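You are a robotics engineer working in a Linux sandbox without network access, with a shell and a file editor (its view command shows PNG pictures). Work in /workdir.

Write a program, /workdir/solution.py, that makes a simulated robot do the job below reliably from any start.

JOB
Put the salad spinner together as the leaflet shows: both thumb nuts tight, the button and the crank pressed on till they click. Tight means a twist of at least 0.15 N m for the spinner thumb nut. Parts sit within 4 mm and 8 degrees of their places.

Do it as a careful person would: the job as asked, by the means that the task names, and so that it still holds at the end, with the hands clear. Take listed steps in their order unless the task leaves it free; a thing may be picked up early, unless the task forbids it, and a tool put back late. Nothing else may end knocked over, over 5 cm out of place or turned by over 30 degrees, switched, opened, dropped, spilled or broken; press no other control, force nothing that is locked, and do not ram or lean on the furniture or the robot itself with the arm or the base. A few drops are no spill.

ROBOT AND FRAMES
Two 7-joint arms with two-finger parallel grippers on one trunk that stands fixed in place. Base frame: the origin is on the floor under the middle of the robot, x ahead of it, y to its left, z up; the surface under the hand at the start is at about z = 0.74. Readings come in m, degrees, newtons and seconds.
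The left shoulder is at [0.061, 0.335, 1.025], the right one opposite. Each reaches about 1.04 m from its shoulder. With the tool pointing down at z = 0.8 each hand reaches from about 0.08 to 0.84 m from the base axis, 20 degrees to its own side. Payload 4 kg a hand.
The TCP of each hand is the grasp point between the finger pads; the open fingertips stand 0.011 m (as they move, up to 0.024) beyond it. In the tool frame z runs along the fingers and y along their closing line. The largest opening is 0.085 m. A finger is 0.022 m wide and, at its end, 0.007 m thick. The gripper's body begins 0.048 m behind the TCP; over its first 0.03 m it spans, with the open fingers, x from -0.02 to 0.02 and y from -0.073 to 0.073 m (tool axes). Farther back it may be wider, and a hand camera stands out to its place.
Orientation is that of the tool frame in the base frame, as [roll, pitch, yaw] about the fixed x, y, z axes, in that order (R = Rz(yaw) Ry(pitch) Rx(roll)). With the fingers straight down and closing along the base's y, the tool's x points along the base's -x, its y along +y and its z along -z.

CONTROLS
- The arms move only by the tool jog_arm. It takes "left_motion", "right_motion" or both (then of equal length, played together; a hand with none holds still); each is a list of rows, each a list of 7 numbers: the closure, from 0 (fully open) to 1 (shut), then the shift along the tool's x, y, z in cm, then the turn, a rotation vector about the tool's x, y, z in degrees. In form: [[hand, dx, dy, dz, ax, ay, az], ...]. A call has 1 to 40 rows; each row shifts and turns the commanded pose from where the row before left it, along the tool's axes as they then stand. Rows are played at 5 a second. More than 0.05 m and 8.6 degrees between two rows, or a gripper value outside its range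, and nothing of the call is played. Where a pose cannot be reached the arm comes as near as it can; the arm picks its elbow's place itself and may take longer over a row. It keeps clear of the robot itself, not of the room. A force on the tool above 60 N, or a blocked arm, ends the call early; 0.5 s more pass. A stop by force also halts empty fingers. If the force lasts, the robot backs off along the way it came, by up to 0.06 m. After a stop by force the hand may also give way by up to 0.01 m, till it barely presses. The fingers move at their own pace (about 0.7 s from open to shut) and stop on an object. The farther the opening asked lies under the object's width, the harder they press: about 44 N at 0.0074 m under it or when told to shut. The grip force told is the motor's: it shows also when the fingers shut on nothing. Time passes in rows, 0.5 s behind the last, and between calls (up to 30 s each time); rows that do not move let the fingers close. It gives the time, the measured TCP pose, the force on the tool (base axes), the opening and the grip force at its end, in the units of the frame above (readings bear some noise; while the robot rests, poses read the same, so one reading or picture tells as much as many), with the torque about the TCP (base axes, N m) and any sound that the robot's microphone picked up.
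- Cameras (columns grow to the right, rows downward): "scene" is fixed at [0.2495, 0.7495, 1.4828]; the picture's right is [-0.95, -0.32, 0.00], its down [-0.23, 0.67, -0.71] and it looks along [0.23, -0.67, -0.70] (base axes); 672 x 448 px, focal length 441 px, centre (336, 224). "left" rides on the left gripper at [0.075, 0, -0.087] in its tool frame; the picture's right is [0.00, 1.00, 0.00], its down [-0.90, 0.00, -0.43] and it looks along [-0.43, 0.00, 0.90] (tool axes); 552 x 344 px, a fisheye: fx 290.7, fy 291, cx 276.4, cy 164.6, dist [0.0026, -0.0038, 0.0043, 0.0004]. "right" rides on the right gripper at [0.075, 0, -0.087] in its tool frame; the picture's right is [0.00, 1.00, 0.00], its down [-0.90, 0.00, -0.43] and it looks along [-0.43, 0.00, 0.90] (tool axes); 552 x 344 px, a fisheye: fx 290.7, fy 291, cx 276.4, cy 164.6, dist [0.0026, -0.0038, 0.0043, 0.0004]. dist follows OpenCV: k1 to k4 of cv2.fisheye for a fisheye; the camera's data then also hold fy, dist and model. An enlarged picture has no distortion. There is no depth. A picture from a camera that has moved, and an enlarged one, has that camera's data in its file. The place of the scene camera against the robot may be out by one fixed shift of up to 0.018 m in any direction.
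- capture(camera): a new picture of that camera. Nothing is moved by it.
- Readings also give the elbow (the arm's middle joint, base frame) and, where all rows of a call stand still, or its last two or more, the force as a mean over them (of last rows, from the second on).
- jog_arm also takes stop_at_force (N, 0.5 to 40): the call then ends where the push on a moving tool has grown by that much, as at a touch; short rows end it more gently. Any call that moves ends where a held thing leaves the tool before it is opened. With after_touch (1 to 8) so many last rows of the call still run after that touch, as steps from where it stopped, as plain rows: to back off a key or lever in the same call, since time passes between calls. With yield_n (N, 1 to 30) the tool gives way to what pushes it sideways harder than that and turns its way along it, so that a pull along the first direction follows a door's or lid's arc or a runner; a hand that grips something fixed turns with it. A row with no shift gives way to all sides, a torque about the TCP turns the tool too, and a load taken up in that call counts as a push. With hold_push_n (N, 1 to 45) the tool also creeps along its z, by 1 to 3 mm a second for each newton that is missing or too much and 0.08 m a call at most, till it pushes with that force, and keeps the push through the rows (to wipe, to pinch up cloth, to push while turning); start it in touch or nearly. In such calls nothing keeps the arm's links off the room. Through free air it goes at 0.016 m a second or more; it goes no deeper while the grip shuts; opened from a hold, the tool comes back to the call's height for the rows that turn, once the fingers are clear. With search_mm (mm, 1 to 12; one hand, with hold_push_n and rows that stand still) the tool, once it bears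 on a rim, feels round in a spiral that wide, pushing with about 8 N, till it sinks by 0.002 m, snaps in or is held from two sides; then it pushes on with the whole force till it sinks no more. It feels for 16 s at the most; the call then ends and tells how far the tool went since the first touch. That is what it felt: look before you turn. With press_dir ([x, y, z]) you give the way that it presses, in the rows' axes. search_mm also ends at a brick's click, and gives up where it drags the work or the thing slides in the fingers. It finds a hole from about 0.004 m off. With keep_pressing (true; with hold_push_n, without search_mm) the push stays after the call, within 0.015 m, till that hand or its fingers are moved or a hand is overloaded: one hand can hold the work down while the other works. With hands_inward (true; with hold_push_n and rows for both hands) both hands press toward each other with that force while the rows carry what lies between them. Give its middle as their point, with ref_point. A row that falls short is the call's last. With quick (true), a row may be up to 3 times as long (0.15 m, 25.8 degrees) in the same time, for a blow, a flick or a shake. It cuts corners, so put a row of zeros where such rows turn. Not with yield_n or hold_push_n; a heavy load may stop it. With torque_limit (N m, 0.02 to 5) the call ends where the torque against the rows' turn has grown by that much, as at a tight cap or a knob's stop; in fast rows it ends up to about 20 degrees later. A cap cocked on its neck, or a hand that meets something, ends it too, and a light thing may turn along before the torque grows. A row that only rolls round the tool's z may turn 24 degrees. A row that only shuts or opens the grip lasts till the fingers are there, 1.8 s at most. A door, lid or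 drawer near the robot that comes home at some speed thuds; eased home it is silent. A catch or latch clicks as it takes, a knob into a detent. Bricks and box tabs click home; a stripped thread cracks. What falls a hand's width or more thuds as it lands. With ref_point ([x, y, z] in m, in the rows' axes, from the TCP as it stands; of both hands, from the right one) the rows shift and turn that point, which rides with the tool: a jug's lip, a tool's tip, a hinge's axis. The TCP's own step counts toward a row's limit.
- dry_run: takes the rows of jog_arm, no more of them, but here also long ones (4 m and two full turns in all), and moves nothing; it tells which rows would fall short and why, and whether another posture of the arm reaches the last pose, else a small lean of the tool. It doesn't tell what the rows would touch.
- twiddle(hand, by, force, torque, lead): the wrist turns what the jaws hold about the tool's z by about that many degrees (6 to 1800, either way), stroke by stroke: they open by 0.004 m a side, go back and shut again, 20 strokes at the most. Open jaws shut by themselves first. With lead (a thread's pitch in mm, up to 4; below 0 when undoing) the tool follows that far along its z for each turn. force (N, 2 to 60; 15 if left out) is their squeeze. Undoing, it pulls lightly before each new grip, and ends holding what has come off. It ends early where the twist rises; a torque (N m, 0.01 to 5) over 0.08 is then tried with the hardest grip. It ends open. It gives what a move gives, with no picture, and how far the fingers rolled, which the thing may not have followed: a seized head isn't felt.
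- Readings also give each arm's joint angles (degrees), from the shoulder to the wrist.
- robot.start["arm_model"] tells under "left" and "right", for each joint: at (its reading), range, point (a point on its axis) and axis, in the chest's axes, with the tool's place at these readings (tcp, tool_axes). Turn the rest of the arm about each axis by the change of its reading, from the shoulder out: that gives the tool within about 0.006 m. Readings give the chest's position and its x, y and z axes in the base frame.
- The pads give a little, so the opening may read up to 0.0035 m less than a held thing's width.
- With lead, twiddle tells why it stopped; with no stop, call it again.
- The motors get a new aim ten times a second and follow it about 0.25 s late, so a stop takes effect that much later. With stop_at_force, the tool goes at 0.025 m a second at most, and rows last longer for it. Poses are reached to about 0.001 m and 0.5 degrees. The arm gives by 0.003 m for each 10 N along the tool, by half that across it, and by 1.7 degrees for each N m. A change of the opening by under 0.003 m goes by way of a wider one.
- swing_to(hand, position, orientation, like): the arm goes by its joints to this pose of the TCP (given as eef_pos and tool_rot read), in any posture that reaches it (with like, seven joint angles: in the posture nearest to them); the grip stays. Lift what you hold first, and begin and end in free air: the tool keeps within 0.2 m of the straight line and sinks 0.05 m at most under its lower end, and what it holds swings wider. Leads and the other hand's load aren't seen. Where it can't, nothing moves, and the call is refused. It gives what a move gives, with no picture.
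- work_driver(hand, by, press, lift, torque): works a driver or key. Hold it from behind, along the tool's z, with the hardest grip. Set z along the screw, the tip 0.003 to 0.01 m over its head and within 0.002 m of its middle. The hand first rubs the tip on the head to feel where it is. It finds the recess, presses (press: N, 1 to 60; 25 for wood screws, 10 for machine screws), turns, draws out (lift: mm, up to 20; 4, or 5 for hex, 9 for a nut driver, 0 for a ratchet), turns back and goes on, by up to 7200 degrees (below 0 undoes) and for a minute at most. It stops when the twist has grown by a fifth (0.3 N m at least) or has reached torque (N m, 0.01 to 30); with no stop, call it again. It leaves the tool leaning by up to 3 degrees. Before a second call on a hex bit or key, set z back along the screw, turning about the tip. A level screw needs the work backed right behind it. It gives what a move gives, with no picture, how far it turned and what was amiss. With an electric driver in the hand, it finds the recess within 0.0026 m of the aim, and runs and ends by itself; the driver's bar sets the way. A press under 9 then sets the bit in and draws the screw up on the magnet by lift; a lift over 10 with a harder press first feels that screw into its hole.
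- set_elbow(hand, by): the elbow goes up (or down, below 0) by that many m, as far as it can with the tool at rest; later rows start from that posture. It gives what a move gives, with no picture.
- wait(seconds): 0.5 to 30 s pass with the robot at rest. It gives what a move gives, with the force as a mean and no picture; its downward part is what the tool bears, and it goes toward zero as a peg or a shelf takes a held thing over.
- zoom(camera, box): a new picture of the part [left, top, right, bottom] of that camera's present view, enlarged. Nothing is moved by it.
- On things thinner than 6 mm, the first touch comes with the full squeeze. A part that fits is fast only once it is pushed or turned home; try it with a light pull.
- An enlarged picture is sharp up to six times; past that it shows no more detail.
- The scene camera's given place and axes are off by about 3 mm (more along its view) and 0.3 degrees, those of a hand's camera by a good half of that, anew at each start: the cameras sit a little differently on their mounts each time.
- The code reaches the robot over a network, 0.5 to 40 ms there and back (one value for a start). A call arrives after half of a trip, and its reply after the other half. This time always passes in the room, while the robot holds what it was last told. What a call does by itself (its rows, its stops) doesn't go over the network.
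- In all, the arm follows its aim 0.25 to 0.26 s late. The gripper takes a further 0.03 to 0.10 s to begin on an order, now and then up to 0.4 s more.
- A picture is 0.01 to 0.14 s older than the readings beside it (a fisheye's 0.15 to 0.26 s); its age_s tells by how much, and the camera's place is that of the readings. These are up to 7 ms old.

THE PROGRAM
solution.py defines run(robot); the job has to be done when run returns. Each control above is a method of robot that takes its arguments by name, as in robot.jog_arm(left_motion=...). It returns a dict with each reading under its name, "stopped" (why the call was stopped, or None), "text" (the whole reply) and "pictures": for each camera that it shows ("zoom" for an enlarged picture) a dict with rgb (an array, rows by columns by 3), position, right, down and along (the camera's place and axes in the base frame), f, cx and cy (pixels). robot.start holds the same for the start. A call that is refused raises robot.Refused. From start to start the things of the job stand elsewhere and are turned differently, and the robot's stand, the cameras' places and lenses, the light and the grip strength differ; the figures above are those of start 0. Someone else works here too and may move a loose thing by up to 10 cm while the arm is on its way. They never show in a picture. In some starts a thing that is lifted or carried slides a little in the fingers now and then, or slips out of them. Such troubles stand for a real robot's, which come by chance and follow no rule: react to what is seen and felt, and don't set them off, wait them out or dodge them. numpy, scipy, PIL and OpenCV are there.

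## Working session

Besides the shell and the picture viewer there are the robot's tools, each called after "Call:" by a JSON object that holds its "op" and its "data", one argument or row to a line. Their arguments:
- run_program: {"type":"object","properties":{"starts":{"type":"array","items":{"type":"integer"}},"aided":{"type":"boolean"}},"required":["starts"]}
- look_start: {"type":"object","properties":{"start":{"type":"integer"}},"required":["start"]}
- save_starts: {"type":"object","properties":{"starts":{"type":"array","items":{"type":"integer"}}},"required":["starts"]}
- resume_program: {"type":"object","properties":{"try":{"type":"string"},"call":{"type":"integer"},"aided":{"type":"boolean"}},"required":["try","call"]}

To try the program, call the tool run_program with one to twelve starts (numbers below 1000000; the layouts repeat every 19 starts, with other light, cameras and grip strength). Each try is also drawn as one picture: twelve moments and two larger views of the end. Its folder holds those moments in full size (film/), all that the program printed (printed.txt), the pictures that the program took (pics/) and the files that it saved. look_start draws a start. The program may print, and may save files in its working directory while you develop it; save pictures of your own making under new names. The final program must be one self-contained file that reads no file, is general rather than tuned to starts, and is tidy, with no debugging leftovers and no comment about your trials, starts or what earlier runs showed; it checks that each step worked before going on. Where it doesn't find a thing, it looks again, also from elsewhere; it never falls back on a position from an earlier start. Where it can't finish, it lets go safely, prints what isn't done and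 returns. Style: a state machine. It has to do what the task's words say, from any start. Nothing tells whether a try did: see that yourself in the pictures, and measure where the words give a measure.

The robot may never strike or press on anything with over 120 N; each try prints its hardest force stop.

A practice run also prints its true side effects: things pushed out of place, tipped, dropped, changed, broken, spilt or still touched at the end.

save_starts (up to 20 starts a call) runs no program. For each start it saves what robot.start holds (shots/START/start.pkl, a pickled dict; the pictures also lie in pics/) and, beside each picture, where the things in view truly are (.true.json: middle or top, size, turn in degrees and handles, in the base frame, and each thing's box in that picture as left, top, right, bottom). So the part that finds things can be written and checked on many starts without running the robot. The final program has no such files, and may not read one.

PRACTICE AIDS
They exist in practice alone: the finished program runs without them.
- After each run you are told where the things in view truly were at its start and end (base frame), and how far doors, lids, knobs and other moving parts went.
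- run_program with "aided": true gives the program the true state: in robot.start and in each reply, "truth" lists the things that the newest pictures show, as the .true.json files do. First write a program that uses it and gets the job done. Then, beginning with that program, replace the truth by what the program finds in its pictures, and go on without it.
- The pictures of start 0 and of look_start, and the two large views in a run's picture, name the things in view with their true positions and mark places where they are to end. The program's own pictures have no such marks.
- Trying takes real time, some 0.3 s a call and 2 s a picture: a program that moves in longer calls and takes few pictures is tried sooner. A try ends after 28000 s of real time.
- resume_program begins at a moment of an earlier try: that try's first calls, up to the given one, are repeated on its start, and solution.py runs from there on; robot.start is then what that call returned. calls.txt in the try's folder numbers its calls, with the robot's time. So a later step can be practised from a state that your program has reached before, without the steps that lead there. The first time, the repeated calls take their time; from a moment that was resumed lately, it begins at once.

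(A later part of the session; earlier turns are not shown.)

```bash
cd /workdir; ls; ls dev runs; cat dev/build.sh; cat dev/p1_geo.py dev/p2_shapes.py
```

```text
__pycache__
dev
m.png
m1.png
m2.png
mont.py
pics
runs
sheet0.png
sheet1.png
sheet2.png
sheet3.png
shots
solution.py
start0
tab.py
dev:
Cl.pk
Cr.pk
ba.py
base0.py
build.sh
lib.py
m1.py
p1_geo.py
p2_shapes.py
p3_vision.py
p4_arm.py
t1.py
t2.py
t3.py
t4.py
x1.py
x2.py

runs:
002_start0
003_start0
004_start0
005_start0
005_start19
006_start0
007_start0
#!/bin/bash
cd /workdir/dev; cat p[0-9]*.py "$@" > ../solution.py; python3 -m py_compile ../solution.py
import numpy as np
import cv2
from scipy.spatial import cKDTree
from scipy.spatial.transform import Rotation

MM = 0.001
UP = np.array([0.0, 0.0, 1.0])
DOWN = np.diag([-1.0, 1.0, -1.0])


# ---------------------------------------------------------------- geometry

def unit(v):
    v = np.asarray(v, float)
    return v / (np.linalg.norm(v, axis=-1, keepdims=True) + 1e-12)


def rot(vector):
    """Rotation matrix of a rotation vector (radians)."""
    return cv2.Rodrigues(np.asarray(vector, float))[0]


def rotvec(R):
    return Rotation.from_matrix(R).as_rotvec()


def about(axis, degrees):
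    return rot(unit(axis) * np.radians(degrees))


def frame(R=None, p=(0, 0, 0)):
    T = np.eye(4)
    if R is not None:
        T[:3, :3] = R
    T[:3, 3] = p
    return T


def inv(T):
    return frame(T[:3, :3].T, -T[:3, :3].T @ T[:3, 3])


def apply(T, points):
    return np.asarray(points, float) @ T[:3, :3].T + T[:3, 3]


def shifted(T, by):
    return frame(T[:3, :3], T[:3, 3] + by)


def angle(a, b):
    return float(np.degrees(np.arccos(np.clip(unit(a) @ unit(b), -1, 1))))


def tilt(T):
    return angle(T[:3, 2], UP)


def heading(v):
    return float(np.degrees(np.arctan2(v[1], v[0])))


def wrap(degrees):
    return (degrees + 180) % 360 - 180


def level(degrees):
    return np.array([np.cos(np.radians(degrees)), np.sin(np.radians(degrees)), 0.0])


def swing(a, b):
    """The shortest rotation that takes direction a to direction b."""
    axis = np.cross(a, b)
    if np.linalg.norm(axis) < 1e-9:
        axis = np.cross(a, [0.6, 0.8, 0.1])
    return about(axis, angle(a, b))


def span(a, b):
    """Distance of two points seen from above."""
    return float(np.hypot(a[0] - b[0], a[1] - b[1]))


def tool_down(yaw):
    return about(UP, yaw) @ DOWN


def circle(radius, z, at=(0, 0), count=48):
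    a = np.arange(count) * 2 * np.pi / count
    return np.c_[at[0] + radius * np.cos(a), at[1] + radius * np.sin(a), np.full(count, z)]


class Turned:
    """A convex body of revolution, given by (radius, height) pairs in mm."""

    def __init__(self, profile, at=(0, 0), outline=True, colour=None):
        self.profile = np.array(profile, float) * MM
        self.at = np.array(at, float) * MM
        self.outline, self.colour = outline, colour
        self.radius = self.profile[:, 0].max()
        count = 96 if self.radius > 0.03 else 36
        self.corners = np.vstack([circle(r, z, self.at, count) for r, z in self.profile])
        self.low, self.high = self.profile[:, 1].min(), self.profile[:, 1].max()

    def distance(self, P):
        radial = np.hypot(P[:, 0] - self.at[0], P[:, 1] - self.at[1])
        a = radial - np.interp(P[:, 2], self.profile[:, 1], self.profile[:, 0])
        b = np.maximum(self.low - P[:, 2], P[:, 2] - self.high)
        return np.hypot(np.maximum(a, 0), np.maximum(b, 0)) + np.minimum(np.maximum(a, b), 0)

    def hides(self, P, eye, margin):
        """Which of the points P this body hides from the eye."""
        d, q = eye - P, P[:, :2] - self.at
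        a = (d[:, :2] ** 2).sum(1) + 1e-14
        b = (q * d[:, :2]).sum(1)
        root = b * b - a * ((q * q).sum(1) - (self.radius + margin) ** 2)
        s = np.sqrt(np.maximum(root, 0))
        dz = np.where(np.abs(d[:, 2]) < 1e-9, 1e-9, d[:, 2])
        t0, t1 = (self.low - margin - P[:, 2]) / dz, (self.high + margin - P[:, 2]) / dz
        enter = np.maximum.reduce([(-b - s) / a, np.minimum(t0, t1), np.zeros(len(P))])
        leave = np.minimum.reduce([(-b + s) / a, np.maximum(t0, t1), np.ones(len(P))])
        return (root > 0) & (enter < leave)


class Block:
    """A box, given by its ranges along x, y and z in mm."""

    def __init__(self, xs, ys, zs, outline=True, colour=None):
        self.lo, self.hi = np.sort(np.array([xs, ys, zs], float) * MM, axis=1).T
        self.outline, self.colour = outline, colour
        self.corners = np.array([[x, y, z] for x in xs for y in ys for z in zs], float) * MM

    def distance(self, P):
        q = np.maximum(self.lo - P, P - self.hi)

    def hides(self, P, eye, margin):
        d = eye - P
        d = np.where(np.abs(d) < 1e-9, 1e-9, d)
        t0, t1 = (self.lo - margin - P) / d, (self.hi + margin - P) / d
        return np.maximum(np.minimum(t0, t1).max(1), 0) < np.minimum(np.maximum(t0, t1).min(1), 1)

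    def skin(self, step):
        """Points on the box's faces."""
        ticks = [np.linspace(a, b, max(2, int((b - a) / step) + 2)) for a, b in zip(self.lo, self.hi)]
        P = np.stack(np.meshgrid(*ticks), -1).reshape(-1, 3)
        return P[((P == self.lo) | (P == self.hi)).any(1)]


def ring(radius, z, at=(0, 0)):
    """A circular edge that shows from above (mm)."""
    return circle(radius * MM, z * MM, np.array(at) * MM, 96 if radius > 30 else 32)


def loop(*corners):
    return np.array(corners, float) * MM


def peg(radius, low, high, chamfer=0.0, at=(0, 0), **more):
    top = [(radius, high - chamfer), (radius - chamfer, high)] if chamfer else [(radius, high)]
    return Turned([(radius, low)] + top, at, **more)


# ---------------------------------------------------------------- the parts

class Shape:
    """A rigid part: convex bodies, and edges that show on its upper side.

    Its frame has the origin in the middle of its foot and z along its axis, as it sits in the spinner.
    """

    def __init__(self, name, colour, bodies, edges=(), round_=True, under=()):
        self.name, self.colour, self.bodies, self.round = name, colour, bodies, round_
        self.edges = [(e, 1) for e in edges] + [(e, -1) for e in under]
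        corners = np.vstack([b.corners for b in bodies] + list(edges))
        self.corners = corners
        self.height = corners[:, 2].max()
        self.middle = (corners.min(0) + corners.max(0)) / 2
        self.size = 2 * np.linalg.norm(corners - self.middle, axis=1).max()

    def centre(self, T):
        return apply(T, self.middle)

    def lowest(self, T):
        return apply(T, self.corners)[:, 2].min()


def make(name, p):
    S = Shape
    if name == 'button':
        return S(name, 'red', [peg(p['r'], 0, p['h'], p['c'])], [ring(p['r'] - p['c'], p['h'])])
    if name == 'bush':
        return S(name, 'dark', [peg(p['r'], 0, p['h'], p['c'])], [ring(p['r'] - p['c'], p['h'])])
    if name == 'nut':
        return S(name, 'dark', [peg(p['r'], 0, p['h'])], [ring(p['b'], p['h'])])
    if name == 'plunger':
        return S(name, 'purple', [peg(p['r'], 0, p['h']), peg(p['r2'], p['h'], p['h2'], p['c'])])
    if name in ('blue', 'pinion'):
        return S(name, 'blue' if name == 'blue' else 'red', [peg(p['r'], 0, p['h']), peg(p['r2'], p['h'], p['h2'])], [ring(p['b'], p['h2'])])
    if name == 'orange':
        return S(name, 'orange', [peg(p['r'], 0, p['h']), peg(p['r2'], p['h'], p['h2']), peg(p['r3'], p['h2'], p['h3'], p['c'])])
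    if name == 'disc':
        return S(name, 'yellow', [peg(p['r'], p['h0'], p['h']), peg(p['r2'], p['h'], p['h2']), peg(p['r3'], p['h2'], p['h3'], p['c'])])
    if name == 'lidout':
        return S(name, 'green', [peg(p['R'], p['z'], p['H'])])
    if name == 'basket':
        return S(name, 'white', [peg(p['r'], p['f'], p['h'])], [ring(p['R'], p['H']), ring(p['Ri'], p['H'])])
    if name == 'bowl':
        return S(name, 'white', [peg(p['r'], p['f'], p['h'], p['c'])], [ring(p['R'], p['H']), ring(p['Ri'], p['H'])])
    if name == 'lid':
        f = p['f']
        s1, s2 = (p['s1'], 0), (p['s2x'], p['s2y'])
        return S(name, 'green', [peg(p['pr'], f, p['ph'], at=s) for s in (s1, s2)] + [peg(p['sr'], p['ph'], p['sh'], p['sc'], at=s) for s in (s1, s2)]
                 + [peg(p['qr'], f, p['qh'], p['qc'], at=(x, 0)) for x in (p['q1'], p['q2'])] + [peg(p['kr'], f, p['kh'], at=(p['kx'], 0))],
                 [ring(p['R'], p['H']), ring(p['Ri'], p['H']), ring(p['b'], f), ring(p['ki'], p['kh'], (p['kx'], 0))], False)
    if name == 'cover':
        h = p['h']
        return S(name, 'white', [Block((p['x0'], p['x1']), (-p['w'], p['w']), (0, h), outline=False)],
                 [loop((p['x0'], -p['w'], h), (p['x1'], -p['w'], h), (p['x1'], p['w'], h), (p['x0'], p['w'], h)),
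                  ring(p['a'], h, (p['s1'], 0)), ring(p['a'], h, (p['s2x'], p['s2y'])), ring(p['b'], h, (p['kx'], 0)), ring(p['c'], h, (p['q2'], 0))], False)
```

```bash
cd /workdir; cat dev/p3_vision.py dev/p4_arm.py
```

```text
# ---------------------------------------------------------------- pictures

class View:
    """One picture, with its camera's place corrected by that camera's calibration."""

    def __init__(self, picture, correction=None):
        self.rgb = np.ascontiguousarray(picture['rgb'], np.uint8)
        self.smooth = cv2.GaussianBlur(self.rgb.astype(np.float32), (0, 0), 0.9)
        axes = np.array([picture['right'], picture['down'], picture['along']], float).T
        u, _, vt = np.linalg.svd(axes)
        self.told = frame(u @ vt, picture['position'])
        self.place(np.eye(4) if correction is None else correction)
        self.f = np.array([picture['f'], picture.get('fy', picture['f'])], float)
        self.c = np.array([picture['cx'], picture['cy']], float) - 0.5
        self.dist = picture['dist'] if picture.get('model') == 'fisheye' else None
        self.height, self.width = self.rgb.shape[:2]
        self.screens = []
        self.masks = {}

    def place(self, correction):
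        self.T = self.told @ correction
        self.eye = self.T[:3, 3]

    def bend(self, t):
        k = self.dist
        return t * (1 + k[0] * t ** 2 + k[1] * t ** 4 + k[2] * t ** 6 + k[3] * t ** 8)

    def pixels(self, Q):
        """Pixels of points given in the camera's axes."""
        if self.dist is None:
            return Q[..., :2] / np.maximum(Q[..., 2:], 1e-3) * self.f + self.c
        r = np.hypot(Q[..., 0], Q[..., 1]) + 1e-12
        return Q[..., :2] * (self.bend(np.arctan2(r, Q[..., 2])) / r)[..., None] * self.f + self.c

    def project(self, P):
        return self.pixels((np.asarray(P, float) - self.eye) @ self.T[:3, :3])

    def ray(self, uv):
        q = (np.asarray(uv, float) - self.c) / self.f
        if self.dist is None:
            return unit(np.append(q, 1.0)) @ self.T[:3, :3].T
        r = np.linalg.norm(q) + 1e-12
        t = r * r / self.bend(r)
        return np.append(q / r * np.sin(t), np.cos(t)) @ self.T[:3, :3].T

    def on_level(self, uv, z):
        d = self.ray(uv)
        return self.eye + d * (z - self.eye[2]) / min(d[2], -1e-3)

    def scale(self, P):
        """Pixels per metre at a point."""
        return self.f[0] / np.linalg.norm(P - self.eye)

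    def inside(self, uv, margin=3):
        return ((uv > margin) & (uv < [self.width - 1 - margin, self.height - 1 - margin])).all(-1)

    def screened(self, P, margin=0.5 * MM):
        """Which world points the known things in front (the fingers, mostly) hide."""
        hidden = np.zeros(len(P), bool)
        for T, bodies in self.screens:
            back = inv(T)
            Q, eye = apply(back, P), apply(back, self.eye)
            for body in bodies:
                hidden |= body.hides(Q, eye, margin)
        return hidden

    def sample(self, image, uv):
        uv = uv.astype(np.float32)
        return cv2.remap(image, uv[..., 0], uv[..., 1], cv2.INTER_LINEAR, borderMode=cv2.BORDER_REPLICATE)


def along_loop(P, uv, spacing):
    """Evenly spaced points of a closed line, with their normals in the picture."""
    step, run = np.roll(uv, -1, 0) - uv, np.roll(P, -1, 0) - P
    length = np.linalg.norm(step, axis=1) + 1e-9
    ends = np.cumsum(length)
    count = int(np.clip(ends[-1] / spacing, 10, 220))
    s = (np.arange(count) + 0.5) * ends[-1] / count
    i = np.searchsorted(ends, s)
    share = 1 - (ends[i] - s) / length[i]
    return P[i] + run[i] * share[:, None], step[i][:, ::-1] * [1, -1] / length[i, None]


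def contour(shape, T, view, spacing=7.0, inner=True):
    """The edges of a shape that a view shows: points (shape's frame), outward normals, and which are outline."""
    to_camera = inv(view.T) @ T
    eye = inv(to_camera)[:3, 3]
    points, normals, owners = [], [], []
    for k, body in enumerate(shape.bodies):
        if body.outline:
            uv = view.pixels(apply(to_camera, body.corners))
            hull = cv2.convexHull(uv.astype(np.float32), returnPoints=False)[:, 0]
            P, n = along_loop(body.corners[hull], uv[hull], spacing)
            points.append(P), normals.append(n), owners.append(np.full(len(P), k))
    for edge, side in shape.edges if inner else ():
        if side * unit(eye - edge[0])[2] > 0.15:
            P, n = along_loop(edge, view.pixels(apply(to_camera, edge)), spacing)
            points.append(P), normals.append(n), owners.append(np.full(len(P), -1))
    if not points:
        return np.zeros((0, 3)), np.zeros((0, 2)), np.zeros(0, bool)
    P, n, owner = np.vstack(points), np.vstack(normals), np.concatenate(owners)
    keep, outer = view.inside(view.pixels(apply(to_camera, P))), owner >= 0
    behind = P + unit(P - eye) * shape.size
    for k, body in enumerate(shape.bodies):
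        keep &= (owner == k) | ~body.hides(P, eye, -0.15 * MM)
        outer &= (owner == k) | ~body.hides(behind, eye, -0.15 * MM)
    keep &= ~view.screened(apply(T, P))
    if not inner:
        keep &= outer
    return P[keep], n[keep], outer[keep]


def find_edges(view, uv, n, reach):
    """Along each normal: the offset (px) of the best edge within reach, and its contrast."""
    half = int(np.ceil(reach)) + 3
    s = np.arange(-half, half + 1.0)
    line = uv[:, None] + s[None, :, None] * n[:, None]
    side = n[:, None, ::-1] * [1.5, -1.5]
    profile = sum(view.sample(view.smooth, line + k * side) for k in (-1, 0, 1)) / 3
    profile = np.sqrt(profile + 10) * 20
    slope = np.linalg.norm(profile[:, 2:] - profile[:, :-2], axis=2)
    s = s[1:-1]
    peak = np.zeros_like(slope, bool)
    peak[:, 2:-2] = (slope[:, 2:-2] >= slope[:, 1:-3]) & (slope[:, 2:-2] > slope[:, 3:-1])
    score = peak * slope * np.exp(-0.7 * (s / reach) ** 2)
    i = np.clip(score.argmax(1), 2, len(s) - 3)
    rows = np.arange(len(uv))
    a, b, c = slope[rows, i - 1], slope[rows, i], slope[rows, i + 1]
    offset = s[i] + np.clip(0.5 * (a - c) / np.minimum(a - 2 * b + c, -1e-6), -0.5, 0.5)
    return offset, b * (score.max(1) > 0)


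def moved(T, pivot, x):
    """T turned about a world point by x[3:] and shifted by x[:3]."""
    R = rot(x[3:])
    return frame(R, pivot - R @ pivot + x[:3]) @ T


def edge_rows(view, P, n, pivot, scale):
    """How world points move along their normals in a view (m) for a small shift and a turn about pivot."""
    uv = view.project(P)
    slope = np.stack([((view.project(P + 1e-5 * e) - uv) * n).sum(1) / 1e-5 for e in np.eye(3)], 1)
    slope /= scale
    return np.c_[slope, np.cross(P - pivot, slope)]


def edge_terms(shape, T, view, reach):
    """Rows, residuals (m) and weights that pull a shape's edges onto those of a view."""
    pivot = shape.centre(T)
    P, n, _ = contour(shape, T, view)
    if len(P) == 0:
        return np.zeros((0, 6)), np.zeros(0), np.zeros(0)
    P = apply(T, P)
    scale = view.scale(pivot)
    offset, contrast = find_edges(view, view.project(P), n, max(reach * scale, 2.0))
    return edge_rows(view, P, n, pivot, scale), offset / scale, np.clip((contrast - 3) / 15, 0, 1)


# ---------------------------------------------------------------- arms

class Trouble(Exception):
    """A step did not work out; the text says how."""


def reach_of_tips(gap):
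    """How far the fingertips stand beyond the TCP at an opening."""
    return float(np.interp(gap, [0, 0.0126, 0.025, 0.0425, 0.059, 0.073, 0.085],
                           [0.0240, 0.0242, 0.0238, 0.0220, 0.0189, 0.0150, 0.0106]))


def lean_and_yaw(R):
    lean = rotvec(swing(-UP, R[:, 2])) if angle(-UP, R[:, 2]) > 1e-4 else np.zeros(3)
    return lean, heading(-(rot(-lean) @ R)[:, 0])


class Arm:
    def __init__(self, robot, side, log):
        self.robot, self.side, self.log = robot, side, log
        model = robot.start['arm_model'][side]
        joints = np.array(model['point']) @ np.array(robot.start['chest axes']) + robot.start['chest position']
        self.shoulder = joints[1]
        self.upper = np.linalg.norm(joints[3] - joints[1])
        self.fore = np.linalg.norm(joints[5] - joints[3])
        self.wrist = np.linalg.norm(np.array(model['tcp']) - model['point'][5])
        self.roll_sign = np.sign(np.dot(model['axis'][6], model['tool_axes'][2]))
        self.sign = np.sign(self.shoulder[1])
        self.closure = 0.0
        self.correction = np.eye(4)
        self.take(robot.start)
        self.aim = self.T
        self.at_rest = True

    def take(self, reply):
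        key = self.side + '_'
        self.reply = reply
        self.T = frame(Rotation.from_euler('xyz', reply[key + 'tool_rot'], degrees=True).as_matrix(),
                       reply[key + 'eef_pos'])
        self.gap, self.squeeze = reply[key + 'finger_gap'], reply[key + 'gripper_force']
        self.force, self.moment = np.array(reply[key + 'force']), np.array(reply[key + 'moment'])
        self.winding = 180 - self.roll_sign * reply[key + 'joint angles'][6]
        self.elbow = np.array(reply[key + 'elbow'])
        self.log(self, reply)
        return reply

    @property
    def p(self):
        return self.T[:3, 3]

    def posture(self, T):
        """With the elbow at its highest: the wrist's distance, its bend, and the last joint's winding (0 to 360)."""
        z = T[:3, 2]
        out = T[:3, 3] - self.wrist * z - self.shoulder
        d = np.linalg.norm(out)
        hinge = unit(np.cross(UP, out))
        a = (self.upper ** 2 - self.fore ** 2 + d * d) / (2 * d)
        elbow = out / d * a + np.cross(out / d, hinge) * np.sqrt(max(self.upper ** 2 - a * a, 0))
        fore = unit(out - elbow)
        m = unit(np.cross(fore, z))
        winding = -np.degrees(np.arctan2(np.cross(m, T[:3, 1]) @ z, m @ T[:3, 1])) % 360
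        return d, angle(fore, z), winding, angle(m, hinge)

    def strain(self, T):
        """0 for an easy pose, towards 1 near a joint's limit, above 1 for one that is out of reach."""
        d, bend, winding, twist = self.posture(T)
        longest = self.upper + self.fore
        return max(0, (0.31 - d) / 0.052, (d - longest + 0.09) / 0.075, (bend - 90) / 22, (35 - bend) / 22,
                   (abs(winding - 180) - 115) / 45, (twist - 80) / 40)

    def rows(self, poses):
        rows, last = [], self.aim
        for T in poses:
            step = inv(last) @ T
            rows.append([float(x) for x in (self.closure, *step[:3, 3] * 100, *np.degrees(rotvec(step[:3, :3])))])
            last = T
        return rows

    def play(self, poses, **options):
        """Moves through the poses; returns why the move was stopped, or None."""
        for i in range(0, len(poses), 40):
            part = poses[i:i + 40]
            reply = self.take(self.robot.jog_arm(**{self.side + '_motion': self.rows(part)}, **options))
            self.at_rest = False
            self.aim = self.T if reply['stopped'] or 'hold_push_n' in options or 'yield_n' in options else part[-1]
            if reply['stopped']:
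                return reply['stopped']
        return None

    def straight(self, A, B, step=0.035, turn=8.0):
        v = rotvec(A[:3, :3].T @ B[:3, :3])
        d = B[:3, 3] - A[:3, 3]
        count = int(np.ceil(max(np.linalg.norm(d) / step, np.degrees(np.linalg.norm(v)) / turn, 1e-6)))
        return [frame(A[:3, :3] @ rot(v * s), A[:3, 3] + d * s) for s in np.arange(1, count + 1) / count]

    def bearing(self, T):
        return heading(T[:3, 3] - self.wrist * T[:3, 2] - self.shoulder)

    def wound(self, A, B, winding, step=0.04):
        """A straight way from A to B that turns the hand the way round that its last joint allows."""
        (lean_a, yaw_a), (lean_b, yaw_b) = lean_and_yaw(A[:3, :3]), lean_and_yaw(B[:3, :3])
        about_right = self.posture(B)[2] - winding + wrap(self.bearing(B) - self.bearing(A))
        turn = about_right + wrap(yaw_b - yaw_a - about_right)
        d = B[:3, 3] - A[:3, 3]
        sweep = np.hypot(turn, np.degrees(np.linalg.norm(lean_b - lean_a)))
        count = int(np.ceil(max(np.linalg.norm(d) / step, sweep / 7.8, 1e-6)))
        return [frame(rot(lean_a + (lean_b - lean_a) * s) @ tool_down(yaw_a + turn * s), A[:3, 3] + d * s)
                for s in np.arange(1, count + 1) / count]

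    def move(self, T, step=0.035, **options):
        return self.play(self.straight(self.aim, T, step), **options)

    def set_gap(self, gap):
        self.closure = float(np.clip(1 - gap / 0.085, 0, 1))
        self.play([self.aim])

    def wait(self, seconds=0.5):
        self.take(self.robot.wait(seconds=seconds))
        self.at_rest = True

    def settle(self, T, within=0.25 * MM, tries=3):
        """Takes up what the arm falls short of a pose in free air."""
        for _ in range(tries):
            if not self.at_rest:
                self.wait()
            miss = inv(self.T) @ T
            if np.linalg.norm(miss[:2, 3]) < within and np.linalg.norm(rotvec(miss[:3, :3])) < 0.005:
                return
            self.move(self.aim @ miss)

    def raise_elbow(self):
        self.take(self.robot.set_elbow(hand=self.side, by=0.3))
        self.at_rest = False
```

```bash
cd /workdir; cat dev/x1.py dev/x2.py dev/lib.py mont.py; ls runs/007_start0
```

```text
LOG=open('log.txt','w',buffering=1)
def say(*a): print(*a,file=LOG)
np.set_printoptions(precision=1,suppress=True,linewidth=200)
TR={}
def log(arm,r):
    if 'truth' in r:
        TR.clear()
        for t in r['truth']: TR.setdefault(t['name'],[]).append(t)
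    extra=[l for l in r['text'].split('\n') if not l.startswith(('left_','right_','chest','time','left joints','right joints'))]
    l,y=lean_and_yaw(arm.T[:3,:3])
    say(' ',r['time'],arm.side[0],arm.p*1e3,'yaw%.1f'%y,np.degrees(l[:2]),'F',arm.force,'Mz',arm.moment[2],'gap%.1f'%(arm.gap*1e3),arm.squeeze,'w%.0f'%arm.winding,'el',np.round(arm.elbow*100).astype(int),' '.join(extra)[:260])
def travel(a,T,z=.93):
    A=a.aim; up=frame(A[:3,:3],[A[0,3],A[1,3],max(A[2,3],z)]); B=frame(T[:3,:3],[T[0,3],T[1,3],max(T[2,3],z)])
    a.play(a.straight(A,up)+a.wound(up,B,a.winding)+a.straight(B,T))
def snap(robot,a,P,size,name):
    if not a.at_rest: a.wait()
    c=frame(np.array([[0,1,0],[-.902,0,-.4315],[-.4315,0,.902]]).T,[.075,0,-.087]); C=a.T@c
    v=View(dict(robot.start['pictures'][a.side],position=C[:3,3],right=C[:3,0],down=C[:3,1],along=C[:3,2]))
    u,w=v.project(np.array(P)); s=min(171,max(46,size/2*v.scale(np.array(P)))); u=np.clip(u,s,552-s);w=np.clip(w,s,344-s)
    r=robot.zoom(camera=a.side,box=[int(u-s),int(w-s),int(u-s)+int(2*s),int(w-s)+int(2*s)]); z=r['pictures']['zoom']
    pickle.dump(z,open(name+'.pkl','wb')); cv2.imwrite(name+'.png',z['rgb'][...,::-1])
def truth(robot,n,i=0,cam='scene'):
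    r=robot.capture(camera=cam); t=[t for t in r['truth'] if t['name']==n][i]; say('TRUTH',t); return t
def pick(a,xy,ztip,yaw,w):
    a.closure=1-(w+.012)/.085
    T=frame(tool_down(yaw),[xy[0],xy[1],ztip+reach_of_tips(w)])
    travel(a,shifted(T,[0,0,.03]),.95); a.settle(shifted(T,[0,0,.03]),tries=1); a.move(shifted(a.aim,[0,0,-.03]),.005,stop_at_force=5); a.set_gap(0)
    return a.T.copy()
def insert(a,xy,zfrom,zto,yaw,f=6):
    T=frame(tool_down(yaw),[xy[0],xy[1],zfrom]); travel(a,T,.95); a.settle(T)
    return a.move(shifted(a.aim,[0,0,zto-zfrom]),.001,stop_at_force=f)
def release(a,w):
    a.set_gap(w); a.move(shifted(a.aim,[0,0,.1]))
import pickle
def run(robot):
    L,R=Arm(robot,'left',log),Arm(robot,'right',log); T0={k:np.array(v[0]['centre']) for k,v in TR.items()}
    travel(R,frame(tool_down(-100),[.42,-.36,1.02])); R.raise_elbow()
    travel(L,frame(tool_down(90),[.42,.3,1.02])); L.raise_elbow()
    bowl=np.array([.3833,-.0748])
    def under(name):
        travel(L,frame(tool_down(90),[.5,.08,1.12]),1.0)
        Rr=about(UP,90)@about([0,1,0],-75)@DOWN; P=L.p+[0,0,-.035]
        c=np.array([.075,0,-.087]); al=Rr@np.array([-.4315,0,.902])
        R.play(R.wound(R.aim,frame(Rr,P-al*.3-Rr@c),R.winding)) 
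        snap(robot,R,P,.06 if name=='bush' else .2,'under_'+name)
        travel(R,frame(tool_down(-100),[.42,-.36,1.02])); R.raise_elbow()
    say('BUSH'); G=pick(L,[.3979,.4025],.747,90,.016); L.move(shifted(L.aim,[0,0,.05])); snap(robot,L,L.p-[0,0,.022],.04,'hand_bush')
    h=G[2,3]-.74
    travel(L,frame(tool_down(90),[*bowl,.80])); snap(robot,L,[*bowl,.765],.05,'over_pin')
    insert_low=lambda a,xy,z0,z1,yaw,f=6:(a.move(frame(tool_down(yaw),[*xy,z0])),a.settle(frame(tool_down(yaw),[*xy,z0])),a.move(shifted(a.aim,[0,0,z1-z0]),.001,stop_at_force=f))
    insert_low(L,bowl,.76+h,.735+h,90); say('foot',L.p[2]-h); release(L,.026); truth(robot,'pivot bush')
    say('BASKET'); G=pick(L,[.615,.2956],.7525,90,.028); h=G[2,3]-.748; L.move(shifted(L.aim,[0,0,.05])); snap(robot,L,L.p-[0,0,.022],.1,'hand_basket')
    insert(L,bowl,.765+h,.735+h,90); say('foot',L.p[2]-h); release(L,.036); truth(robot,'spinner basket')
    say('DISC'); G=pick(L,[.376,.1465],.767,90,.009); h=G[2,3]-.748; L.move(shifted(L.aim,[0,0,.05])); snap(robot,L,L.p-[0,0,.022],.1,'hand_disc')
    insert(L,bowl,.83+h,.81+h,90); say('foot',L.p[2]-h); release(L,.03); t=truth(robot,'drive disc')
    travel(L,frame(tool_down(90),[.42,.36,1.02]))
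    say('LID'); lid=frame(about(UP,-89.85),[.5316,-.2944,.748]); post=apply(lid,[.013,.017,0])
    G=pick(R,post,.7615,-89.85+90+0,.009) if False else None
    G=pick(R,post,.7615,180.15,.009); rel=inv(lid)@G; R.move(shifted(R.aim,[0,0,.05])); snap(robot,R,R.p-[0,0,.022],.1,'hand_lid')
    B=frame(about(UP,-90),[.3843,-.0748,.853]); X=B@rel; h=X[2,3]-.853
    insert(R,X[:2,3],X[2,3],.825+h,180); say('foot',R.p[2]-h); snap(robot,R,R.p-[0,0,.022],.1,'set_lid'); release(R,.018); truth(robot,'spinner lid')
    snap(robot,R,[*bowl,.85],.2,'lid_on')
import sys,glob,pickle,json,os,time
sys.path.insert(0,'/workdir')
src=''.join(open(f).read() for f in sorted(glob.glob('/workdir/dev/p[0-9]*.py')))
open('/tmp/all.py','w').write(src)
exec(compile(src,'/tmp/all.py','exec'))
np.set_printoptions(precision=3,suppress=True,linewidth=200)
def draw(view,items,inner=True):
    im=view.rgb[...,::-1].copy()
    for shape,T in items:
        P,n,o=contour(shape,T,view,6,inner)
        for (u,v),k in zip(view.project(apply(T,P)),o): cv2.circle(im,(int(u*16),int(v*16)),12,(255,0,255) if k else (255,255,0),-1,cv2.LINE_AA,4)
    return im
def sheet(ims,cols=3,scale=1,out='/workdir/m.png'):
    h=max(i.shape[0] for i in ims);w=max(i.shape[1] for i in ims)
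    ims=[cv2.copyMakeBorder(i,0,h-i.shape[0],0,w-i.shape[1],0) for i in ims]
    while len(ims)%cols: ims.append(ims[0]*0)
    m=np.vstack([np.hstack(ims[i:i+cols]) for i in range(0,len(ims),cols)])
    cv2.imwrite(out,cv2.resize(m,None,fx=scale,fy=scale,interpolation=cv2.INTER_AREA))
import sys,cv2,numpy as np
def mont(files,out,cols,scale=1,rot=False):
    ims=[cv2.imread(f) for f in files]
    if rot: ims=[cv2.rotate(i,cv2.ROTATE_180) for i in ims]
    h=max(i.shape[0] for i in ims);w=max(i.shape[1] for i in ims)
    ims=[cv2.putText(cv2.copyMakeBorder(i,0,h-i.shape[0],0,w-i.shape[1],0),f.split('/')[-1][:-4],(4,14),0,.45,(255,0,255),1) for i,f in zip(ims,files)]
    while len(ims)%cols: ims.append(ims[0]*0)
    m=np.vstack([np.hstack(ims[i:i+cols]) for i in range(0,len(ims),cols)])
    cv2.imwrite(out,cv2.resize(m,None,fx=scale,fy=scale,interpolation=cv2.INTER_AREA))
if __name__=='__main__':
    mont(sys.argv[4:],'m.png',int(sys.argv[1]),float(sys.argv[2]),sys.argv[3]=='r')
calls.txt
film
film.png
hand_basket.pkl
hand_basket.png
hand_bush.pkl
hand_bush.png
hand_disc.pkl
hand_disc.png
hand_lid.pkl
hand_lid.png
lid_on.pkl
lid_on.png
log.txt
over_pin.pkl
over_pin.png
pics
printed.txt
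set_lid.pkl
set_lid.png
solution.py
```

```bash
cd /workdir; python3 mont.py 4 0.6 n runs/007_start0/{hand_bush,over_pin,hand_basket,hand_disc,hand_lid,set_lid,lid_on}.png; tail -5 runs/007_start0/log.txt; python3 - <<'E'
import json
for t in json.load(open('shots/0/pics/000_scene.true.json')): print(t)
E
```

```text
  118.6 r [400.7 -88.1 870.7] yaw-179.8 [0.1 0. ] F [ 0.2 -0.1 -0.1] Mz -0.01 gap9.2 44.3 w142 el [ 23 -23 140] 
  119.6 r [400.7 -88.1 870.7] yaw-179.8 [0.1 0. ] F [ 0.1 -0.2 -0.2] Mz 0.04 gap17.8 0.1 w142 el [ 23 -23 140] 
  120.7 r [400.8 -88.9 971.1] yaw-179.8 [ 0.1 -0.1] F [-0.2  0.7 -0.2] Mz 0.01 gap17.8 0.1 w143 el [ 18 -26 142] 
TRUTH {'name': 'spinner lid', 'centre': [0.383, -0.075, 0.856], 'size': [0.176, 0.176, 0.046], 'yaw': -90.0, 'tilt': 0, 'foot_top_z': [0.833, 0.879]}
  121.8 r [400.7 -88.9 970.3] yaw-179.8 [0.1 0. ] F [-0.4  0.6 -0.6] Mz -0.02 gap17.8 0.1 w143 el [ 18 -26 142] 
time_s
things
```

View /workdir/m.png

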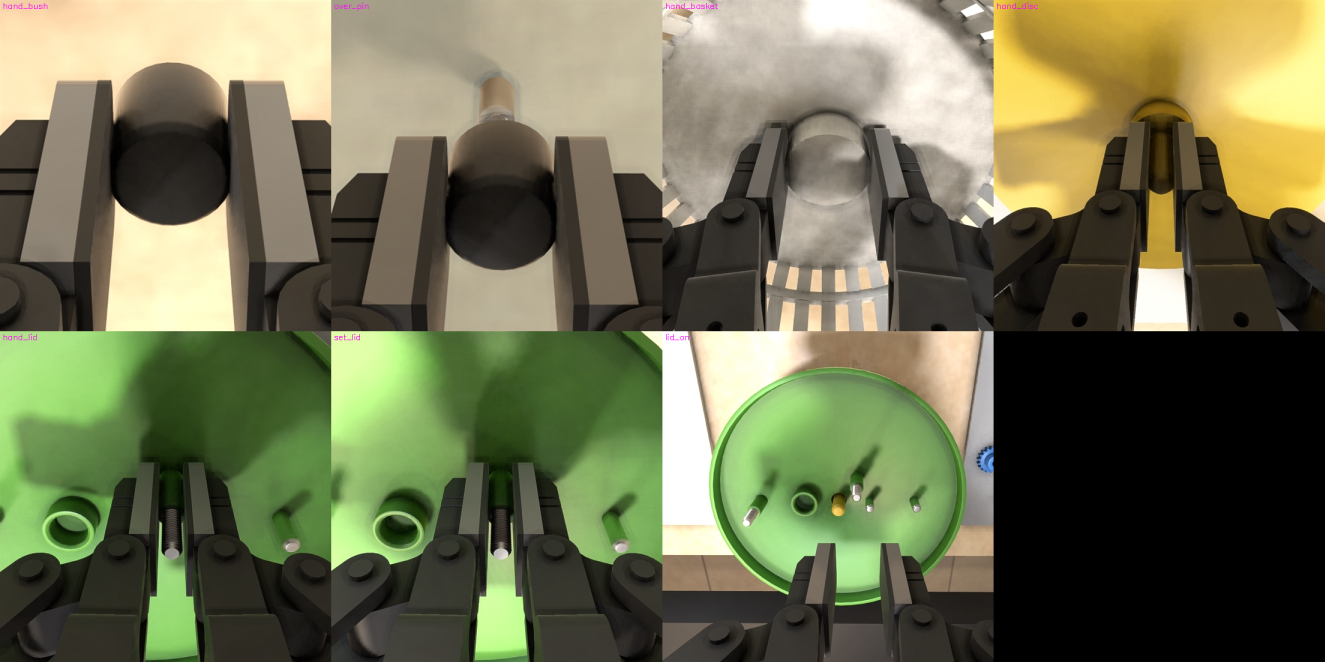

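```bash
cd /workdir; python3 - <<'E'
import json
for t in json.load(open('shots/0/pics/000_scene.true.json'))['things']: print({k:v for k,v in t.items() if k!='box'})
E
tail -3 runs/007_start0/calls.txt; cat dev/ba.py | head -60
```

```text
{'name': 'spinner bowl', 'centre': [0.384, -0.075, 0.79], 'size': [0.17, 0.17, 0.1], 'yaw': 1.0, 'tilt': 0, 'foot_top_z': [0.74, 0.84]}
{'name': 'pivot bush', 'centre': [0.398, 0.403, 0.748], 'size': [0.016, 0.016, 0.016], 'yaw': 71.0, 'tilt': 0, 'foot_top_z': [0.74, 0.756]}
{'name': 'spinner basket', 'centre': [0.615, 0.295, 0.787], 'size': [0.151, 0.151, 0.078], 'yaw': 162.0, 'tilt': 0, 'foot_top_z': [0.748, 0.826]}
{'name': 'drive disc', 'centre': [0.377, 0.146, 0.769], 'size': [0.153, 0.153, 0.042], 'yaw': 10.0, 'tilt': 0, 'foot_top_z': [0.748, 0.79]}
{'name': 'spinner lid', 'centre': [0.531, -0.295, 0.771], 'size': [0.176, 0.176, 0.046], 'yaw': -90.0, 'tilt': 0, 'foot_top_z': [0.748, 0.794]}
{'name': 'red pinion', 'centre': [0.304, -0.538, 0.748], 'size': [0.02, 0.02, 0.017], 'yaw': 22.0, 'tilt': 0, 'foot_top_z': [0.74, 0.757]}
{'name': 'blue idler gear', 'centre': [0.387, -0.219, 0.756], 'size': [0.024, 0.024, 0.017], 'yaw': 62.0, 'tilt': 0, 'foot_top_z': [0.748, 0.765]}
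{'name': 'orange crank gear', 'centre': [0.365, -0.492, 0.768], 'size': [0.04, 0.04, 0.04], 'yaw': -144.0, 'tilt': 0, 'foot_top_z': [0.748, 0.788]}
{'name': 'brake plunger', 'centre': [0.573, -0.469, 0.766], 'size': [0.013, 0.013, 0.036], 'yaw': -123.0, 'tilt': 0, 'foot_top_z': [0.748, 0.784]}
{'name': 'gear cover', 'centre': [0.405, -0.321, 0.759], 'size': [0.146, 0.052, 0.023], 'yaw': -90.0, 'tilt': 0, 'foot_top_z': [0.748, 0.771]}
{'name': 'spinner thumb nut', 'centre': [0.366, 0.451, 0.747], 'size': [0.025, 0.025, 0.014], 'yaw': 90.0, 'tilt': 0, 'foot_top_z': [0.74, 0.754]}
{'name': 'spinner thumb nut', 'centre': [0.43, 0.308, 0.755], 'size': [0.025, 0.025, 0.014], 'yaw': -13.0, 'tilt': 0, 'foot_top_z': [0.748, 0.762]}
{'name': 'brake button', 'centre': [0.496, 0.292, 0.755], 'size': [0.016, 0.016, 0.014], 'yaw': -62.0, 'tilt': 0, 'foot_top_z': [0.748, 0.762]}
{'name': 'spinner crank', 'centre': [0.493, -0.524, 0.757], 'size': [0.02, 0.063, 0.046], 'yaw': 169.0, 'tilt': 22, 'foot_top_z': [0.724, 0.79]}
{'name': 'grey salad spinner board', 'centre': [0.471, -0.345, 0.752], 'size': [0.3, 0.32, 0.024], 'yaw': -90.0, 'tilt': 0, 'foot_top_z': [0.74, 0.764]}
{'name': 'white salad spinner board', 'centre': [0.471, 0.205, 0.744], 'size': [0.3, 0.32, 0.008], 'yaw': -90.0, 'tilt': 0, 'foot_top_z': [0.74, 0.748]}
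86 120.8 s capture
87 121.8 s wait
88 121.8 s zoom
from lib import *
def ba(name,p,free,files,T,C,fitC=True,perview=False,reaches=(3,2,1.5,1,.7,.5,.4,.3,.3,.3),fixT=None,show=True):
    views=[View(pickle.load(open(f,'rb')),C) for f in files]; own=[np.zeros(3) for v in views]
    for reach in reaches:
        sh=make(name,p); rows=[];res=[];ws=[];ids=[]
        alt=[make(name,dict(p,**{k:p[k]+.05})) for k in free]
        for j,v in enumerate(views):
            v.place(C@frame(None,own[j]))
            P,n,_=contour(sh,T,v); W=apply(T,P); pv=sh.centre(T); sc=v.scale(pv); uv=v.project(W)
            off,con=find_edges(v,uv,n,max(2,reach*MM*sc))
            A=edge_rows(v,W,n,pv,sc); B=-edge_rows(v,W,n,v.eye,sc)
            B=np.c_[B[:,:3]@v.T[:3,:3],B[:,3:]@v.T[:3,:3]]
            S=np.zeros((len(P),len(free)))
            for k,s2 in enumerate(alt):
                P2,n2,_=contour(s2,T,v); u2=v.project(apply(T,P2)); d,i=cKDTree(u2).query(uv)
                S[:,k]=np.clip((((u2[i]-uv)*(n2[i]*np.sign((n2[i]*n).sum(1))[:,None]+n)/2).sum(1))/sc/.05*(d<5),-.0015,.0015)
            O=np.zeros((len(P),3*len(views))); O[:,3*j:3*j+3]=B[:,:3]
            rows.append(np.c_[A,B,S,O]);res.append(off/sc);ws.append(np.clip((con-3)/15,0,1));ids.append(np.full(len(P),j))
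        A,r,w0,ids=np.vstack(rows),np.concatenate(res),np.concatenate(ws),np.concatenate(ids)
        sig=np.r_[[.01]*3,[.1]*3,([.0015]*3+[.003]*3) if fitC else [1e-9]*6,[.3]*len(free),([.0003,.0003,.0002] if perview else [1e-9]*3)*len(views)]
        if fixT is not None: sig[fixT]=1e-9
        x=np.zeros(A.shape[1]); x0=x*0
        if fitC: x0[6:9]=-C[:3,3];x0[9:12]=-rotvec(C[:3,:3])
        if perview: x0[12+len(free):]=-np.concatenate(own)
        if sh.round or name=='lidout': A[:,3:6]-=np.outer(A[:,3:6]@T[:3,2],T[:3,2])
        for it in range(5):
            w=w0/(1+((r-A@x)/(reach*MM*.4))**2)/(1*MM)**2
            x=np.linalg.solve((A.T*w)@A+np.diag(1/sig**2),(A.T*w)@r+x0/sig**2)
        T=moved(T,pv,x[:6]); C=C@frame(rot(x[9:12]),x[6:9])
        for k,d in zip(free,x[12:]): p[k]+=d
        for j in range(len(views)): own[j]=own[j]+x[12+len(free)+3*j:][:3]
    print(name,'T',T[:3,3]*1e3,'tilt %.2f yaw %.2f'%(tilt(T),heading(T[:3,0])),'C',C[:3,3]*1e3,np.degrees(rotvec(C[:3,:3])))
    print({k:round(float(v),2) for k,v in p.items()})
    print('med',[round(float(np.median(abs(r[ids==j]))*1e3),3) for j in range(len(views))])
    if perview: print(np.array(own).T*1e3)
    if show: sheet([draw(v,[(make(name,p),T)]) for v in views[:6]])
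    return T,C,p,views
```

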